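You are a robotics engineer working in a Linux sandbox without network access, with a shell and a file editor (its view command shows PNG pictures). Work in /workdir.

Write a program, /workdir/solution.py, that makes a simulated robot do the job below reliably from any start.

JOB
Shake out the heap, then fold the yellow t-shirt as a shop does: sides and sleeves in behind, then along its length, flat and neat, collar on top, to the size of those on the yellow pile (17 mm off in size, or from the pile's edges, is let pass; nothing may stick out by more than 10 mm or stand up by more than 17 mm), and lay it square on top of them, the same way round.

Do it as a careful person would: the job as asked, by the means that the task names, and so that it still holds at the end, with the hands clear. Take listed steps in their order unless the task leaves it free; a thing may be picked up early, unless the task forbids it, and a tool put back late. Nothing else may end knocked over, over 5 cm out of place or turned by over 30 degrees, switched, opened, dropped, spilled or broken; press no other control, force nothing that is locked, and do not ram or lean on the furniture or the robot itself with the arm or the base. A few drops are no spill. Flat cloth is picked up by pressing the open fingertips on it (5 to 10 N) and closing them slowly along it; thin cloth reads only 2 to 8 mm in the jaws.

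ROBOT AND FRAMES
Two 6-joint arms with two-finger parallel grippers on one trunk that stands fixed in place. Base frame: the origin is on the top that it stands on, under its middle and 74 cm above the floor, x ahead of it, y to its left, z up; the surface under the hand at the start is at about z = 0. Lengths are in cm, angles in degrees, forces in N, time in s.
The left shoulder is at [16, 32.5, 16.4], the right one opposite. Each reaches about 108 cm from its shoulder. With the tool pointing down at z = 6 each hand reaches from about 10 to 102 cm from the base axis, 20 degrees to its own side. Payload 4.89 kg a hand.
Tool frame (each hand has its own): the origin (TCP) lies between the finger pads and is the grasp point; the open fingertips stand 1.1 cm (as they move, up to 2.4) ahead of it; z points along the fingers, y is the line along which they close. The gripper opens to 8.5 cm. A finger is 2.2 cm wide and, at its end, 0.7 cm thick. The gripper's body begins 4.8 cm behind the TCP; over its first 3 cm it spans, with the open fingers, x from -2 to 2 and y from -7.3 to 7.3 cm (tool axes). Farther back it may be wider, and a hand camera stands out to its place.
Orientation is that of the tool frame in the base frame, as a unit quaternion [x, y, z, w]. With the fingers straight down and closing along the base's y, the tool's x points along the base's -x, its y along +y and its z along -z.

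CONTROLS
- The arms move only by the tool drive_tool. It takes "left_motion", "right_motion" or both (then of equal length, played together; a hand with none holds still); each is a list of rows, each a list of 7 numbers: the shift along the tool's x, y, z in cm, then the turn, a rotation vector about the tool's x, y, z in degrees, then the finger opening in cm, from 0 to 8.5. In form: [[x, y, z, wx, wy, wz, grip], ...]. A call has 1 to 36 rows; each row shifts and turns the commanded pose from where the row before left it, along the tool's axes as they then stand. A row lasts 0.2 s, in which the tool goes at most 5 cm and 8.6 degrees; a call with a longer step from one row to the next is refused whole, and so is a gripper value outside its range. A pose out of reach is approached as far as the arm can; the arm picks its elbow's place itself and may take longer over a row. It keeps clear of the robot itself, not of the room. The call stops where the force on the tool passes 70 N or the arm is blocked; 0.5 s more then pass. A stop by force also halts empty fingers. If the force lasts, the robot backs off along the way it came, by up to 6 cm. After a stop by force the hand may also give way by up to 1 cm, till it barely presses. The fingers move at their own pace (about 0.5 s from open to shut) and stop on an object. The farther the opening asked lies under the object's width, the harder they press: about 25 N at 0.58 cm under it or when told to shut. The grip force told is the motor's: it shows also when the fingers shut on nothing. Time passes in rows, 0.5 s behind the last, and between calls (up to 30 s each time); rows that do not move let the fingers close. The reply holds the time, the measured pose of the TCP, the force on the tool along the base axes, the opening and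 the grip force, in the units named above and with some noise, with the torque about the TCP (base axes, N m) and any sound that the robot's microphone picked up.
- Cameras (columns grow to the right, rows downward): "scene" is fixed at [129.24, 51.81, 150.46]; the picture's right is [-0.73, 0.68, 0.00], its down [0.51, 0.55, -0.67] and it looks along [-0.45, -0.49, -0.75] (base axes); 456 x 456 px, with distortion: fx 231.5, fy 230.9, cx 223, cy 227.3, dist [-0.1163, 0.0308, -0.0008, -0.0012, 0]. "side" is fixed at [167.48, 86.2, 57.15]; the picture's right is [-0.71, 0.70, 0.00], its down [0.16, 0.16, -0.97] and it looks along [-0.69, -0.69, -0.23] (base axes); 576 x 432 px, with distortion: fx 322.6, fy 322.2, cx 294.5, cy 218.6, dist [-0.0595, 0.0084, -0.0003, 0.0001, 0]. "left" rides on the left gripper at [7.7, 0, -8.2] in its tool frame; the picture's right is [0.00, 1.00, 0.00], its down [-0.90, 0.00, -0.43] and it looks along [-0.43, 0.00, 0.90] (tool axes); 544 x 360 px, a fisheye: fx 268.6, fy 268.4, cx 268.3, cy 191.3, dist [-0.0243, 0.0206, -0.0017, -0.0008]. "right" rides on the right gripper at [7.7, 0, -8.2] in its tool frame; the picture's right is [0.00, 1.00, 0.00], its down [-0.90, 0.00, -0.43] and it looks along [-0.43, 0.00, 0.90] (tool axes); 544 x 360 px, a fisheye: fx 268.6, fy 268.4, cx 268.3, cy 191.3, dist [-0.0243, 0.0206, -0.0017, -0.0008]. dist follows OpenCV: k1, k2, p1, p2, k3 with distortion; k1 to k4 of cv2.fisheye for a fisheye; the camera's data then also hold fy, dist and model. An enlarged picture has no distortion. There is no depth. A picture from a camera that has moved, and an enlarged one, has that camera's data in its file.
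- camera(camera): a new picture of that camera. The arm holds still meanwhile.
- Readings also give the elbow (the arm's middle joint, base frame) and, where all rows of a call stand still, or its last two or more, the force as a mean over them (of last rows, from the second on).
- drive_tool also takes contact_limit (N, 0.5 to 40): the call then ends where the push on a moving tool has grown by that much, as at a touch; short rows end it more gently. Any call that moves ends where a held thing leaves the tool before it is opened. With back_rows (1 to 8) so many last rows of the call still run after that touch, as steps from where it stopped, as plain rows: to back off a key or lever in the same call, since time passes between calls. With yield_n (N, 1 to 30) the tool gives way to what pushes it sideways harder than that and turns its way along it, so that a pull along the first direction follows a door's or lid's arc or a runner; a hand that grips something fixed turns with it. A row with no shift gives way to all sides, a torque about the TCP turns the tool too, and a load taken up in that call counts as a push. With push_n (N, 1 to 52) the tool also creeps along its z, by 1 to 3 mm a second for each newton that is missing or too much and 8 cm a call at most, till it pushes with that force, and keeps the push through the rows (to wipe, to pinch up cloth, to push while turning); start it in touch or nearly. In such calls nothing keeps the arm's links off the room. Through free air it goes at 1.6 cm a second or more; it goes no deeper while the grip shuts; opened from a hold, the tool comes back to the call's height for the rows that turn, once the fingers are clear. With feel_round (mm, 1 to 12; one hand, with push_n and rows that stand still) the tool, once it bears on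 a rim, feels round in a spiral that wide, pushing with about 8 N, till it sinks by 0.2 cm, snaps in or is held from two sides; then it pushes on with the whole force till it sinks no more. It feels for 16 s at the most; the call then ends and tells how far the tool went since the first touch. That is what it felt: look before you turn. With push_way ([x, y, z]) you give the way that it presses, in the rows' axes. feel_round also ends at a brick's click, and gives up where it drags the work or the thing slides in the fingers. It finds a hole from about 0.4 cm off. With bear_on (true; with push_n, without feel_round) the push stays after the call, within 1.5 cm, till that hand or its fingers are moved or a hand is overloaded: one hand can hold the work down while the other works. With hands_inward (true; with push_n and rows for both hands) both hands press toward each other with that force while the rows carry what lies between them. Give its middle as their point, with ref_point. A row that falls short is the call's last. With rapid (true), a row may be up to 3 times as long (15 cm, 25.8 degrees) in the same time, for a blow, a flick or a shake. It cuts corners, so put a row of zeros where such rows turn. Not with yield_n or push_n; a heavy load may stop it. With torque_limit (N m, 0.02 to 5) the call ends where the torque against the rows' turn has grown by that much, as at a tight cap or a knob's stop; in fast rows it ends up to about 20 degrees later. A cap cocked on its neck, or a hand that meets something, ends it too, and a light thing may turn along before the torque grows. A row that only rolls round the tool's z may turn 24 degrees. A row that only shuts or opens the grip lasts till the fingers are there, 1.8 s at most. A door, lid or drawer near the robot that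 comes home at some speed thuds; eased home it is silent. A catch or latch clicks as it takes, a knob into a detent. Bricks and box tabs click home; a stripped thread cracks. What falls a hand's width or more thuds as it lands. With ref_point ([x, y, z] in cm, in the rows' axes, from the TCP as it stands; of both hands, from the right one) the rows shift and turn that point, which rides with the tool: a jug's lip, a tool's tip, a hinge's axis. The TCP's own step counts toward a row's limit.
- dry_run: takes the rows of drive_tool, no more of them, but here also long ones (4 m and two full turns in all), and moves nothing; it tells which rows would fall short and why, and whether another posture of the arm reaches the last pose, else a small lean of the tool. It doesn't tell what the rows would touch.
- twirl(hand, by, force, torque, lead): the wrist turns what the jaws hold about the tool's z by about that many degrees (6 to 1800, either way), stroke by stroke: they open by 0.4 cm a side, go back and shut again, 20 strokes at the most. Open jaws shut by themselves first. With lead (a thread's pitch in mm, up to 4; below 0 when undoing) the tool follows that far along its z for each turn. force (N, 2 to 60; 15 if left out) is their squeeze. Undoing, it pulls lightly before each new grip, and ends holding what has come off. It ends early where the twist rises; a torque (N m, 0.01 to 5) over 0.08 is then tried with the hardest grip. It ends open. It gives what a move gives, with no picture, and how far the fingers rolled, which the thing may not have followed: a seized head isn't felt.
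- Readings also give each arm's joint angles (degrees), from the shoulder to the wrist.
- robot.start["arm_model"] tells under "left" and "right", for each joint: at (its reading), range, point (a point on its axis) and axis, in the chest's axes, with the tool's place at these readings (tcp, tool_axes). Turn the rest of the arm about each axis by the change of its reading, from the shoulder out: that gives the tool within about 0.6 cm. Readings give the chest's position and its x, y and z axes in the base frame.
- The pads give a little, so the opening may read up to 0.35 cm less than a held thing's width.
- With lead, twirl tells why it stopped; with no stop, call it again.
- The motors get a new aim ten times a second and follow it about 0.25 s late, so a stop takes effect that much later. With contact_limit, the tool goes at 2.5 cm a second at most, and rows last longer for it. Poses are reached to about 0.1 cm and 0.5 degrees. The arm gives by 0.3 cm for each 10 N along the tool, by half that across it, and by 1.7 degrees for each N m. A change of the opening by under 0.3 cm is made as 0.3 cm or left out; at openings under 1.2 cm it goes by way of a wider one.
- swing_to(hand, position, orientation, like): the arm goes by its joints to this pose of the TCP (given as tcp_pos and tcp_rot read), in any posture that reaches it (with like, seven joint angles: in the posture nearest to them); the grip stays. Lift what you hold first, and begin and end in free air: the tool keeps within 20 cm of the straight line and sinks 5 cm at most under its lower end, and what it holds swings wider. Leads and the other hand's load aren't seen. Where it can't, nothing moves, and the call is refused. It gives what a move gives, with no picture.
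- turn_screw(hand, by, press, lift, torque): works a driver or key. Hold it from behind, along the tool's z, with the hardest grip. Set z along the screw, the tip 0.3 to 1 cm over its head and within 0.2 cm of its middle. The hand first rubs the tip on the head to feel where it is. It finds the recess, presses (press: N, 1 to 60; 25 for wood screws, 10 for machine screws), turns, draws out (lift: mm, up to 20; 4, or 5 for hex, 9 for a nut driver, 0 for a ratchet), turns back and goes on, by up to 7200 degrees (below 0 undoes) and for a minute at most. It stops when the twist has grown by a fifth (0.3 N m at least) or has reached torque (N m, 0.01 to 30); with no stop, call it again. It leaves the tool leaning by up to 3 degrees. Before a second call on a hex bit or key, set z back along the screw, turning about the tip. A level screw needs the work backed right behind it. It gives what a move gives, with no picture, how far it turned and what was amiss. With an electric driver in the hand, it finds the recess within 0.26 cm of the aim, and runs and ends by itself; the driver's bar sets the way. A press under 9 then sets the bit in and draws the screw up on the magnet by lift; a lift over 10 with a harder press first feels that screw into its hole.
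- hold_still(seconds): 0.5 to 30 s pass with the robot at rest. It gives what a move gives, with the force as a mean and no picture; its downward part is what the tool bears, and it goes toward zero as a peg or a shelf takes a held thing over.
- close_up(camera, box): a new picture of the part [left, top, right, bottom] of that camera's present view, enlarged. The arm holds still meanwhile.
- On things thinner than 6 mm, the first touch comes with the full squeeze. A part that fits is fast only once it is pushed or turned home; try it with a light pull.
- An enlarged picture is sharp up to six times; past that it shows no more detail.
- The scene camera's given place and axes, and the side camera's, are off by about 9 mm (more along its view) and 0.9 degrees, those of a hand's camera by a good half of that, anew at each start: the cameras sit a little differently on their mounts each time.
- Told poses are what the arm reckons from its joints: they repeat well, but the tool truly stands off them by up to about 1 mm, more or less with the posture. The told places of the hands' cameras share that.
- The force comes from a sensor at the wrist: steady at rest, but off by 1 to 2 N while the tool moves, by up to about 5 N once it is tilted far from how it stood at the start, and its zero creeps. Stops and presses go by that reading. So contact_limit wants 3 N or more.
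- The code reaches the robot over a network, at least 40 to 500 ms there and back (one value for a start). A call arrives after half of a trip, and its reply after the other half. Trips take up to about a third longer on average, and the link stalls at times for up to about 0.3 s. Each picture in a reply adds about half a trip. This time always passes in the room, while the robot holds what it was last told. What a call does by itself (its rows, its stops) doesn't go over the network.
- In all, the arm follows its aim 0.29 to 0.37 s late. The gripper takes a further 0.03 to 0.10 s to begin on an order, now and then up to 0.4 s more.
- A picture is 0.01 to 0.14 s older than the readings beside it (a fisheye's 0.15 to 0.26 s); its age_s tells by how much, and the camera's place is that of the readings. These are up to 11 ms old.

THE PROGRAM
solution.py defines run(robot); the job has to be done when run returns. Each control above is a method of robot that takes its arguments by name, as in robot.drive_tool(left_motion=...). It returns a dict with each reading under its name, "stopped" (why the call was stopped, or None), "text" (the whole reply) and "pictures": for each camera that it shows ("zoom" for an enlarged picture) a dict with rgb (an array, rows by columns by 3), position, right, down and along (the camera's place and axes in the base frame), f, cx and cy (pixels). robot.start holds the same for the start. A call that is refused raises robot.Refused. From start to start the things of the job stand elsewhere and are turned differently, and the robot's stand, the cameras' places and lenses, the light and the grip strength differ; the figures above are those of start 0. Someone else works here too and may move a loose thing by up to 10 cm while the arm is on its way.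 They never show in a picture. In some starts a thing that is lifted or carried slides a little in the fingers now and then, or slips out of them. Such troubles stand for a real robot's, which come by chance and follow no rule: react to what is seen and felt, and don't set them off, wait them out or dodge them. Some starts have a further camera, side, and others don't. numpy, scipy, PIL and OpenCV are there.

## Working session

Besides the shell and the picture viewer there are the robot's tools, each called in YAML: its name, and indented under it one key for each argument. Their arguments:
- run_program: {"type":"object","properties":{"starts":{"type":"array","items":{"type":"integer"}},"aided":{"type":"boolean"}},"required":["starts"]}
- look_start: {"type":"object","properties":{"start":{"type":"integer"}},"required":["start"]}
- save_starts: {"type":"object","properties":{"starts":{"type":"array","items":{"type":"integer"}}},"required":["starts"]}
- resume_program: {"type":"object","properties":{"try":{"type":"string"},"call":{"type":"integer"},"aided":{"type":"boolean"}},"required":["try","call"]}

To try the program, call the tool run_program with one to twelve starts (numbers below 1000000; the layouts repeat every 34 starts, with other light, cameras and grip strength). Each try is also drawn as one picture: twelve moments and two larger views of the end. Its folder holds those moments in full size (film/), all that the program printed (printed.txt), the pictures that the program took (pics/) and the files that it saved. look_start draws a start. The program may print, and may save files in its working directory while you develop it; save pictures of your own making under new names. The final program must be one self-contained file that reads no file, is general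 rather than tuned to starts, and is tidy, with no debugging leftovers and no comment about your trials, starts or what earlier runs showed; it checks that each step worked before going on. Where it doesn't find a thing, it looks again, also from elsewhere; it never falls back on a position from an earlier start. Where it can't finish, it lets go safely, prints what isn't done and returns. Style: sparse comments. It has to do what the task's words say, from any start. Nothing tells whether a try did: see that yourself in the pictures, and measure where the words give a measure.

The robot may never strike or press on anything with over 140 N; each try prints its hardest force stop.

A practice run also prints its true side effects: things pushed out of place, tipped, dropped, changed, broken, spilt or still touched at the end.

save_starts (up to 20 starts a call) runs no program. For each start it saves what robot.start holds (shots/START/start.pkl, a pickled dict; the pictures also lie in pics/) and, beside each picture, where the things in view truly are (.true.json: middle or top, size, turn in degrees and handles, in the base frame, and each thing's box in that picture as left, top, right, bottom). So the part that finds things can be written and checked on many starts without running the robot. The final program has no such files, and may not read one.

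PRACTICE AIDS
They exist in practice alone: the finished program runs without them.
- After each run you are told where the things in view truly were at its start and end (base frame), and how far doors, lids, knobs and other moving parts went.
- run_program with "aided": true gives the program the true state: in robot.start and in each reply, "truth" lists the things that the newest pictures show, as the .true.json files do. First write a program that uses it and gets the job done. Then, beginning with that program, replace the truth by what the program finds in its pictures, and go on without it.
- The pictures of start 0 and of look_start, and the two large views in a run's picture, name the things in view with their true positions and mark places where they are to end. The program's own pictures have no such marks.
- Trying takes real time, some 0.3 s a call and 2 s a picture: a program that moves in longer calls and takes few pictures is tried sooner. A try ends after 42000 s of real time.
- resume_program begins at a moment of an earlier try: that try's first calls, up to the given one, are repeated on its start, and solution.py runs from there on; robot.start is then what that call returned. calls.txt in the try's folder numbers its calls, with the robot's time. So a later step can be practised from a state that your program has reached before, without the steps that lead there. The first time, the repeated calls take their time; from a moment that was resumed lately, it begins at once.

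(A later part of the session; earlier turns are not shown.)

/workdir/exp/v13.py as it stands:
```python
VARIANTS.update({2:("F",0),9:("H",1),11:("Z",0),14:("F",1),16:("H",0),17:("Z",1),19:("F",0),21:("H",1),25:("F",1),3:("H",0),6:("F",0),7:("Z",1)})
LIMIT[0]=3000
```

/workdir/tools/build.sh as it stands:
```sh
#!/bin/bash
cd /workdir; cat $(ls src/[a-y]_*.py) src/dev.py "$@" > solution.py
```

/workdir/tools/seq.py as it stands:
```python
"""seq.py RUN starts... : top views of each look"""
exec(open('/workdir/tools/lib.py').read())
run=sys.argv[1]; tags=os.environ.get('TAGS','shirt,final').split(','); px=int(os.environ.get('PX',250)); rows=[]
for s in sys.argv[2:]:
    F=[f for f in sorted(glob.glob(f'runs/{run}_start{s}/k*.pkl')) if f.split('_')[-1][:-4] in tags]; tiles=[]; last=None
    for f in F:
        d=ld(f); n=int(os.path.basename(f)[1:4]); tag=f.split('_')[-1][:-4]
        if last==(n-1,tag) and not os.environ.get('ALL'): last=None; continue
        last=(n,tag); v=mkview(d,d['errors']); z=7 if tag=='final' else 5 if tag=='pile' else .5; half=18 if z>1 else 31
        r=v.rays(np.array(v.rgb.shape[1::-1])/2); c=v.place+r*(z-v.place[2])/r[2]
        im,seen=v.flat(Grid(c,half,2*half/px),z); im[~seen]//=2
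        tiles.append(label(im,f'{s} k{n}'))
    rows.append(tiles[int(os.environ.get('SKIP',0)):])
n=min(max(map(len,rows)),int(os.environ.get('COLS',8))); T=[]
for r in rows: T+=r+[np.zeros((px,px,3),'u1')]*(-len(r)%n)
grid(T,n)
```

```bash
cd /workdir && grep -A12 "== start 25" /tmp/s2.txt | cut -c1-500; sed -i 's/25:("F",1)/29:("F",1)/' exp/v13.py; tools/build.sh exp/v13.py; V=1 python3 tools/sim.py 29 | grep "^==\|Error\|TROUBLE\|^plan\|^stack\|Look\|SHORT" | cut -c1-120
```

```text
== start 25
start 25 ['F', 1]
calibration 3474 3232 2195 0.0003 [-0.    0.    0.   -0.   -0.   -0.    0.   -0.02  0.01  0.01  0.    0.  ]
table 267.04908428788184 [[-17.0, -71.0], [64.0, -71.0], [64.0, 48.0], [-17.0, 48.0]]
yellow [([30.3, -49.7], np.float64(508.75)), ([34.6, -11.3], np.float64(201.25))] others [([51.0, 31.0], np.float64(587.0))]
as_pile 5.015381144359708 0.003515669610351324 0.9951194641911077 (23.265199661254883, 19.269466400146484) [([26.8, -51.9], np.float64(20.6))] 0.0
pile [ 30.64 -48.74] [198.01  23.91  19.87   5.62   3.46]
layout {1: inf, -1: inf} {1: [], -1: []}
shape [ 34.5 -11.2] area 212 cut 0.0 red []
hem [  6.1 -38.1] 53.1 miss 1.58 top 30.7 reach 3.6 -16.5 armpits [0. 0.] face 1 0.0
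plan tips 2.6 (0, 0) lay [ 54. -11.] -15 1 pinch [[[29.8, -3.3, 2.4, -59.3, -5.1, 8.6, 0.0], [39.2, -19.1, 2.4, 120.7, 5.1, -8.6, 0.0]]]
gap 42.1
   FAKE -> rect [ 63.4 -13.3] 165.0 face -1
== start 29
plan tips 2.7 (0, 0) lay [48. 17.] 60 1 pinch [[[39.9, -3.2, 2.4, -59.3, -5.1, 8.6, 0.0], [49.3, -19.0, 2.4, 120.7, 5.1,
plan hem 6.7 (0, 0) lay [ 58. -13.] -30 1 pinch [[[19.8, -4.7, 2.4, -30.0, 4.3, -2.5, 0.0], [44.4, -18.9, 2.4, 150.0, 8.
stack [21.6  8. ] [330.   22.4  19.1] 2.4 [[[28.2, 13.3, 2.6, -120.0, 5.0, 8.7, 0.0], [20.4, -0.4, 2.6, 60.0, -5.0, -8.7
== end 29 done clock 174 awake 37 minroom 2.5 cpu 52
```

run_program:
  starts: [2,9,11,14,16,17,19,21,29,3,6,7]
  aided: true

```text
start 2: the program ran to its end; ended at 303 s after 103 calls; force stops 0; side effects: none; picture: runs/013_start2/film.png
truly, at the start (base frame, cm): yellow t-shirt middle [34.8, -10.1, 3.2], its own corners (two of the hem, then the upper outer ends) [[26.9, -10.5, 0.1], [34.1, -9.6, 0.1], [39.7, -19.9, 0.1], [29.3, -2.4, 0.1]], the middle of its top edge [43.2, -12.3, 0.5], 20% lying open; folded yellow t-shirt middle [33.4, -47.1, 3.9], turned -90.0 degrees; folded yellow t-shirt middle [33.6, -47.7, 1.8], turned -91.0 degrees; stock board middle [33.5, -47.4, 0.4], turned -90.0 degrees; fern print tea towel middle [51.4, 32.2, 2.9], its own corners [[40.6, 35.4, 0.1], [48.2, 25.8, 0.1], [54.9, 26.1, 0.1], [49.9, 41.2, 0.1]], 22% lying open
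truly, at the end (base frame, cm): yellow t-shirt middle [29.2, -50.2, 7.1], its own corners (two of the hem, then the upper outer ends) [[35.2, -34.8, 4.1], [40.9, -49.3, 7.4], [27.6, -47.8, 8.3], [28.5, -50.3, 8.4]], the middle of its top edge [29.9, -58.8, 7.1], 29% lying open; folded yellow t-shirt middle [33.1, -47.0, 3.9], turned -91.0 degrees; folded yellow t-shirt middle [33.5, -47.7, 1.8], turned -91.0 degrees; stock board middle [33.4, -47.4, 0.4], turned -90.0 degrees; fern print tea towel middle [51.4, 32.2, 2.9], its own corners [[40.6, 35.4, 0.1], [48.2, 25.8, 0.1], [54.9, 26.1, 0.1], [49.9, 41.2, 0.1]], 22% lying open

start 9: the program ran to its end; ended at 303 s after 101 calls; force stops 0; side effects: none; picture: runs/013_start9/film.png
truly, at the start (base frame, cm): yellow t-shirt middle [44.8, -10.1, 3.2], its own corners (two of the hem, then the upper outer ends) [[36.9, -10.5, 0.1], [44.1, -9.6, 0.1], [49.7, -19.9, 0.1], [39.3, -2.4, 0.1]], the middle of its top edge [53.2, -12.3, 0.5], 20% lying open; folded yellow t-shirt middle [42.3, -44.8, 3.9], turned -58.0 degrees; fern print tea towel middle [61.4, 32.2, 2.9], its own corners [[50.6, 35.4, 0.1], [58.2, 25.8, 0.1], [64.9, 26.1, 0.1], [59.9, 41.2, 0.1]], 22% lying open; folded yellow t-shirt middle [42.6, -45.5, 1.8], turned -60.0 degrees; stock board middle [42.5, -45.0, 0.4], turned -59.0 degrees
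truly, at the end (base frame, cm): yellow t-shirt middle [41.5, -45.6, 6.2], its own corners (two of the hem, then the upper outer ends) [[45.6, -35.8, 5.3], [51.2, -44.2, 5.4], [43.3, -40.1, 5.4], [45.8, -45.1, 6.2]], the middle of its top edge [51.2, -39.1, 5.1], 30% lying open; folded yellow t-shirt middle [42.3, -44.8, 3.9], turned -58.0 degrees; folded yellow t-shirt middle [42.6, -45.5, 1.8], turned -60.0 degrees; stock board middle [42.5, -45.0, 0.4], turned -59.0 degrees

start 11: the program ran to its end; ended at 315 s after 92 calls; force stops 0; side effects: none; picture: runs/013_start11/film.png
truly, at the start (base frame, cm): yellow t-shirt middle [34.8, -10.1, 3.2], its own corners (two of the hem, then the upper outer ends) [[26.9, -10.5, 0.1], [34.1, -9.6, 0.1], [39.7, -19.9, 0.1], [29.3, -2.4, 0.1]], the middle of its top edge [43.2, -12.3, 0.5], 20% lying open; folded yellow t-shirt middle [34.0, -49.7, 3.9], turned -85.0 degrees; folded yellow t-shirt middle [34.4, -49.9, 1.8], turned -87.0 degrees; stock board middle [34.0, -50.0, 0.4], turned -86.0 degrees; fern print tea towel middle [51.4, 32.2, 2.9], its own corners [[40.6, 35.4, 0.1], [48.2, 25.8, 0.1], [54.9, 26.1, 0.1], [49.9, 41.2, 0.1]], 22% lying open
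truly, at the end (base frame, cm): yellow t-shirt middle [36.7, -49.4, 6.0], its own corners (two of the hem, then the upper outer ends) [[48.4, -48.7, 2.5], [48.6, -51.1, 1.6], [37.7, -54.2, 6.4], [35.2, -44.8, 6.9]], the middle of its top edge [43.6, -49.0, 6.4], 25% lying open; folded yellow t-shirt middle [33.8, -49.7, 3.9], turned -85.0 degrees; folded yellow t-shirt middle [34.3, -49.9, 1.8], turned -87.0 degrees; stock board middle [33.9, -50.0, 0.4], turned -86.0 degrees; fern print tea towel middle [51.4, 32.2, 2.9], its own corners [[40.6, 35.4, 0.1], [48.2, 25.8, 0.1], [54.9, 26.1, 0.1], [49.9, 41.2, 0.1]], 22% lying open

start 14: the program ran to its end; ended at 278 s after 102 calls; force stops 0; side effects: kid tee is still touched; picture: runs/013_start14/film.png
truly, at the start (base frame, cm): yellow t-shirt middle [34.2, -11.9, 3.2], its own corners (two of the hem, then the upper outer ends) [[42.1, -11.5, 0.1], [34.9, -12.4, 0.1], [29.3, -2.1, 0.1], [39.7, -19.6, 0.1]], the middle of its top edge [25.8, -9.7, 0.5], 21% lying open; folded yellow t-shirt middle [35.7, -50.1, 3.9], turned -66.0 degrees; folded yellow t-shirt middle [36.0, -50.7, 1.8], turned -68.0 degrees; stock board middle [35.8, -50.4, 0.4], turned -67.0 degrees; fern print tea towel middle [51.4, 32.2, 2.9], its own corners [[40.6, 35.4, 0.1], [48.2, 25.8, 0.1], [54.9, 26.1, 0.1], [49.9, 41.2, 0.1]], 22% lying open
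truly, at the end (base frame, cm): yellow t-shirt middle [28.2, -47.5, 4.6], its own corners (two of the hem, then the upper outer ends) [[41.7, -45.6, 6.2], [45.7, -51.6, 6.0], [21.6, -47.6, 5.4], [21.5, -45.3, 2.4]], the middle of its top edge [16.8, -38.5, 0.7], 41% lying open; folded yellow t-shirt middle [35.2, -50.3, 3.9], turned -66.0 degrees; folded yellow t-shirt middle [35.6, -51.0, 1.8], turned -68.0 degrees; stock board middle [35.5, -50.5, 0.4], turned -67.0 degrees; fern print tea towel middle [51.4, 32.2, 2.9], its own corners [[40.6, 35.4, 0.1], [48.2, 25.8, 0.1], [54.9, 26.1, 0.1], [49.9, 41.2, 0.1]], 22% lying open

start 16: the program ran to its end; ended at 282 s after 101 calls; force stops 0; side effects: none; picture: runs/013_start16/film.png
truly, at the start (base frame, cm): yellow t-shirt middle [34.8, -10.1, 3.2], its own corners (two of the hem, then the upper outer ends) [[26.9, -10.5, 0.1], [34.1, -9.6, 0.1], [39.7, -19.9, 0.1], [29.3, -2.4, 0.1]], the middle of its top edge [43.2, -12.3, 0.5], 20% lying open; folded yellow t-shirt middle [37.0, -49.7, 3.9], turned -111.0 degrees; folded yellow t-shirt middle [36.7, -50.0, 1.8], turned -112.0 degrees; fern print tea towel middle [51.4, 32.2, 2.9], its own corners [[40.6, 35.4, 0.1], [48.2, 25.8, 0.1], [54.9, 26.1, 0.1], [49.9, 41.2, 0.1]], 22% lying open; stock board middle [36.9, -50.0, 0.4], turned -112.0 degrees
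truly, at the end (base frame, cm): yellow t-shirt middle [36.9, -50.5, 6.3], its own corners (two of the hem, then the upper outer ends) [[50.1, -43.9, 5.4], [41.8, -59.6, 5.8], [35.9, -55.4, 6.9], [42.7, -46.2, 6.9]], the middle of its top edge [46.3, -56.9, 4.9], 32% lying open; folded yellow t-shirt middle [37.0, -49.7, 3.9], turned -111.0 degrees; folded yellow t-shirt middle [36.7, -50.0, 1.8], turned -112.0 degrees; stock board middle [36.9, -49.9, 0.4], turned -112.0 degrees; fern print tea towel middle [51.4, 32.2, 2.9], its own corners [[40.6, 35.4, 0.1], [48.2, 25.8, 0.1], [54.9, 26.1, 0.1], [49.9, 41.2, 0.1]], 22% lying open

start 17: the program ran to its end; ended at 236 s after 88 calls; force stops 0; side effects: none; picture: runs/013_start17/film.png
truly, at the start (base frame, cm): yellow t-shirt middle [44.2, -11.9, 3.2], its own corners (two of the hem, then the upper outer ends) [[52.1, -11.5, 0.1], [44.9, -12.4, 0.1], [39.3, -2.1, 0.1], [49.7, -19.6, 0.1]], the middle of its top edge [35.8, -9.7, 0.5], 21% lying open; folded yellow t-shirt middle [44.5, -43.7, 3.9], turned -74.0 degrees; folded yellow t-shirt middle [44.9, -43.8, 1.8], turned -75.0 degrees; stock board middle [44.6, -44.0, 0.4], turned -74.0 degrees; fern print tea towel middle [61.4, 32.2, 2.9], its own corners [[50.6, 35.4, 0.1], [58.2, 25.8, 0.1], [64.9, 26.1, 0.1], [59.9, 41.2, 0.1]], 22% lying open
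truly, at the end (base frame, cm): yellow t-shirt middle [48.0, -42.5, 6.1], its own corners (two of the hem, then the upper outer ends) [[58.3, -38.3, 2.0], [59.1, -40.8, 1.0], [51.2, -46.2, 6.1], [43.9, -39.7, 6.4]], the middle of its top edge [55.0, -41.2, 6.5], 25% lying open; folded yellow t-shirt middle [44.5, -43.7, 3.9], turned -74.0 degrees; folded yellow t-shirt middle [44.9, -43.8, 1.8], turned -75.0 degrees; stock board middle [44.6, -44.0, 0.4], turned -74.0 degrees
truly, parts that move: brown carton back top flap turns from 90 (shut) to 0 (open) degrees: 0 at the start, 0 to 0 on the way, 0 at the end; brown carton right top flap turns from 90 (shut) to 0 (open) degrees: -0 at the start, -0 to -0 on the way, -0 at the end; brown carton front top flap turns from 90 (shut) to 0 (open) degrees: 0 at the start, 0 to 0 on the way, 0 at the end; brown carton left top flap turns from 90 (shut) to 0 (open) degrees: 0 at the start, 0 to 0 on the way, 0 at the end; brown carton left wall turns from 90 (shut) to 0 (open) degrees: 2 at the start, 2 to 2 on the way, 2 at the end; brown carton left bottom flap turns from 90 (shut) to 0 (open) degrees: 0 at the start, 0 to 0 on the way, 0 at the end

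start 19: the program ran to its end; ended at 280 s after 101 calls; force stops 0; side effects: none; picture: runs/013_start19/film.png
truly, at the start (base frame, cm): yellow t-shirt middle [44.2, -11.9, 3.2], its own corners (two of the hem, then the upper outer ends) [[52.1, -11.5, 0.1], [44.9, -12.4, 0.1], [39.3, -2.1, 0.1], [49.7, -19.6, 0.1]], the middle of its top edge [35.8, -9.7, 0.5], 21% lying open; folded yellow t-shirt middle [47.6, -46.6, 3.9], turned -117.0 degrees; fern print tea towel middle [61.4, 32.2, 2.9], its own corners [[50.6, 35.4, 0.1], [58.2, 25.8, 0.1], [64.9, 26.1, 0.1], [59.9, 41.2, 0.1]], 22% lying open; folded yellow t-shirt middle [47.3, -46.6, 1.8], turned -119.0 degrees; stock board middle [47.5, -46.8, 0.4], turned -118.0 degrees
truly, at the end (base frame, cm): yellow t-shirt middle [39.1, -39.1, 3.2], its own corners (two of the hem, then the upper outer ends) [[54.7, -47.6, 6.9], [54.7, -54.7, 6.6], [28.1, -38.3, 0.9], [32.9, -28.0, 1.3]], the middle of its top edge [24.5, -28.0, 0.2], 49% lying open; folded yellow t-shirt middle [48.1, -47.0, 3.9], turned -120.0 degrees; folded yellow t-shirt middle [47.3, -46.6, 1.8], turned -119.0 degrees; stock board middle [47.5, -46.8, 0.4], turned -118.0 degrees
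truly, parts that move: brown carton back bottom flap turns from 90 (shut) to 0 (open) degrees: 0 at the start, 0 to 0 on the way, 0 at the end; brown carton left bottom flap turns from 90 (shut) to 0 (open) degrees: 0 at the start, 0 to 0 on the way, 0 at the end

start 21: the program ran to its end; ended at 198 s after 56 calls; force stops 0; side effects: none; picture: runs/013_start21/film.png
truly, at the start (base frame, cm): yellow t-shirt middle [44.2, -11.9, 3.2], its own corners (two of the hem, then the upper outer ends) [[52.1, -11.5, 0.1], [44.9, -12.4, 0.1], [39.3, -2.1, 0.1], [49.7, -19.6, 0.1]], the middle of its top edge [35.8, -9.7, 0.5], 21% lying open; fern print tea towel middle [61.4, 32.2, 2.9], its own corners [[50.6, 35.4, 0.1], [58.2, 25.8, 0.1], [64.9, 26.1, 0.1], [59.9, 41.2, 0.1]], 22% lying open; folded yellow t-shirt middle [42.7, -46.8, 3.9], turned -71.0 degrees; folded yellow t-shirt middle [43.1, -47.1, 1.8], turned -72.0 degrees; stock board middle [42.8, -47.1, 0.4], turned -71.0 degrees
truly, at the end (base frame, cm): yellow t-shirt middle [43.1, 5.5, 0.5], its own corners (two of the hem, then the upper outer ends) [[69.7, 9.0, 1.2], [56.3, -17.7, 0.2], [27.6, -5.7, 0.4], [41.9, 24.7, 0.1]], the middle of its top edge [25.6, 14.1, 0.3], 90% lying open; fern print tea towel middle [61.4, 32.2, 2.9], its own corners [[50.6, 35.4, 0.1], [58.2, 25.8, 0.1], [64.9, 26.1, 0.1], [59.9, 41.2, 0.1]], 22% lying open; folded yellow t-shirt middle [42.7, -46.8, 3.9], turned -71.0 degrees; folded yellow t-shirt middle [43.1, -47.1, 1.8], turned -72.0 degrees; stock board middle [42.8, -47.1, 0.4], turned -71.0 degrees; red tape gun middle [59.5, 31.1, -16.6], turned -90.0 degrees; brown carton right top flap middle [40.2, -5.5, -19.1],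 turned to -0.0 degrees (shut 90.0, open 0.0); brown carton back top flap middle [40.6, -2.5, -18.4], turned to 0.0 degrees (shut 90.0, open 0.0); brown carton front top flap middle [40.6, 11.5, -19.3], turned to 0.0 degrees (shut 90.0, open 0.0); brown carton left top flap middle [40.2, 14.5, -18.7], turned to 0.0 degrees (shut 90.0, open 0.0)
truly, parts that move: brown carton back top flap turns from 90 (shut) to 0 (open) degrees: 0 at the start, 0 to 0 on the way, 0 at the end; brown carton right top flap turns from 90 (shut) to 0 (open) degrees: -0 at the start, -0 to -0 on the way, -0 at the end; brown carton front top flap turns from 90 (shut) to 0 (open) degrees: 0 at the start, 0 to 0 on the way, 0 at the end; brown carton left top flap turns from 90 (shut) to 0 (open) degrees: 0 at the start, 0 to 0 on the way, 0 at the end
Stopped: dev budget. Not done: shaking the shirt out, folding its sides in, folding it onto the pile.

start 29: the program ran to its end; ended at 263 s after 98 calls; force stops 0; side effects: none; picture: runs/013_start29/film.png
truly, at the start (base frame, cm): yellow t-shirt middle [44.8, -10.1, 3.2], its own corners (two of the hem, then the upper outer ends) [[36.9, -10.5, 0.1], [44.1, -9.6, 0.1], [49.7, -19.9, 0.1], [39.3, -2.4, 0.1]], the middle of its top edge [53.2, -12.3, 0.5], 20% lying open; folded yellow t-shirt middle [43.1, -48.0, 3.9], turned -70.0 degrees; folded yellow t-shirt middle [43.5, -48.4, 1.8], turned -72.0 degrees; stock board middle [43.3, -48.3, 0.4], turned -71.0 degrees; fern print tea towel middle [61.4, 32.2, 2.9], its own corners [[50.6, 35.4, 0.1], [58.2, 25.8, 0.1], [64.9, 26.1, 0.1], [59.9, 41.2, 0.1]], 22% lying open
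truly, at the end (base frame, cm): yellow t-shirt middle [40.7, -51.7, 6.9], its own corners (two of the hem, then the upper outer ends) [[50.7, -42.1, 5.9], [51.2, -48.5, 7.9], [38.5, -51.2, 6.3], [42.1, -50.8, 7.5]], the middle of its top edge [46.1, -57.9, 7.0], 30% lying open; folded yellow t-shirt middle [42.6, -48.3, 3.9], turned -70.0 degrees; folded yellow t-shirt middle [43.0, -48.6, 1.8], turned -71.0 degrees; stock board middle [43.1, -48.3, 0.4], turned -71.0 degrees

start 3: the program ran to its end; ended at 283 s after 90 calls; force stops 0; side effects: none; picture: runs/013_start3/film.png
truly, at the start (base frame, cm): yellow t-shirt middle [10.8, 17.6, 3.2], its own corners (two of the hem, then the upper outer ends) [[16.7, 12.3, 0.1], [11.0, 16.8, 0.1], [14.3, 28.0, 0.1], [9.2, 8.3, 0.1]], the middle of its top edge [6.5, 25.1, 0.5], 20% lying open; folded yellow t-shirt middle [34.2, 44.1, 3.9], turned 33.0 degrees; folded yellow t-shirt middle [35.0, 44.7, 1.8], turned 31.0 degrees; stock board middle [34.5, 44.2, 0.4], turned 32.0 degrees
truly, at the end (base frame, cm): yellow t-shirt middle [43.5, 11.2, 1.5], its own corners (two of the hem, then the upper outer ends) [[51.9, 17.7, 1.1], [45.3, 20.5, 0.6], [46.2, 14.6, 2.0], [45.1, 15.4, 0.5]], the middle of its top edge [49.3, 21.3, 0.6], 28% lying open; folded yellow t-shirt middle [34.2, 44.1, 3.9], turned 33.0 degrees; folded yellow t-shirt middle [35.0, 44.7, 1.8], turned 31.0 degrees; stock board middle [34.5, 44.2, 0.4], turned 32.0 degrees
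Stopped: the pile is out of reach with the shirt. Not done: folding it onto the pile.

start 6: the program ran to its end; ended at 209 s after 76 calls; force stops 0; side effects: none; picture: runs/013_start6/film.png
truly, at the start (base frame, cm): yellow t-shirt middle [10.8, 17.6, 3.2], its own corners (two of the hem, then the upper outer ends) [[16.7, 12.3, 0.1], [11.0, 16.8, 0.1], [14.3, 28.0, 0.1], [9.2, 8.3, 0.1]], the middle of its top edge [6.5, 25.1, 0.5], 20% lying open; folded yellow t-shirt middle [34.6, 43.2, 3.9], turned 31.0 degrees; folded yellow t-shirt middle [35.3, 43.8, 1.8], turned 30.0 degrees; stock board middle [34.8, 43.4, 0.4], turned 31.0 degrees
truly, at the end (base frame, cm): yellow t-shirt middle [53.0, 4.1, 0.6], its own corners (two of the hem, then the upper outer ends) [[41.3, -21.4, 1.5], [42.5, 8.2, 1.8], [76.6, 15.1, 0.9], [32.6, 10.4, 0.2]], the middle of its top edge [56.9, 19.2, 0.2], 60% lying open
Stopped: dev budget. Not done: shaking the shirt out, folding its sides in, folding it onto the pile.

start 7: the program ran to its end; ended at 290 s after 92 calls; force stops 0; side effects: none; picture: runs/013_start7/film.png
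truly, at the start (base frame, cm): yellow t-shirt middle [10.8, 17.6, 3.2], its own corners (two of the hem, then the upper outer ends) [[16.7, 12.3, 0.1], [11.0, 16.8, 0.1], [14.3, 28.0, 0.1], [9.2, 8.3, 0.1]], the middle of its top edge [6.5, 25.1, 0.5], 20% lying open; folded yellow t-shirt middle [41.6, 36.9, 3.9], turned 33.0 degrees; folded yellow t-shirt middle [42.3, 37.5, 1.8], turned 31.0 degrees; stock board middle [41.8, 37.1, 0.4], turned 32.0 degrees
truly, at the end (base frame, cm): yellow t-shirt middle [39.9, 39.3, 6.0], its own corners (two of the hem, then the upper outer ends) [[26.0, 45.5, 0.8], [36.0, 51.0, 0.8], [45.0, 40.1, 7.3], [35.4, 30.7, 6.0]], the middle of its top edge [37.0, 46.6, 6.9], 29% lying open; folded yellow t-shirt middle [41.6, 36.9, 3.9], turned 33.0 degrees; folded yellow t-shirt middle [42.3, 37.5, 1.8], turned 31.0 degrees; stock board middle [41.8, 37.1, 0.4], turned 32.0 degrees
truly, parts that move: brown carton back wall turns from 90 (shut) to 0 (open) degrees: 178 at the start, 178 to 178 on the way, 178 at the end; brown carton back bottom flap turns from 90 (shut) to 0 (open) degrees: 0 at the start, 0 to 0 on the way, 0 at the end; brown carton left wall turns from 90 (shut) to 0 (open) degrees: 2 at the start, 2 to 2 on the way, 2 at the end; brown carton left bottom flap turns from 90 (shut) to 0 (open) degrees: 0 at the start, 0 to 0 on the way, 0 at the end
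```

```bash
cd /workdir && TAGS=shirt,final PX=230 COLS=9 python3 tools/seq.py 013 9 16 21 3 2 14 19 29 && cp view/g.png view/g1.png; TAGS=shirt,final PX=230 COLS=9 python3 tools/seq.py 013 11 17 7 6; cp view/g.png view/g2.png
```

```text
(no output)
```

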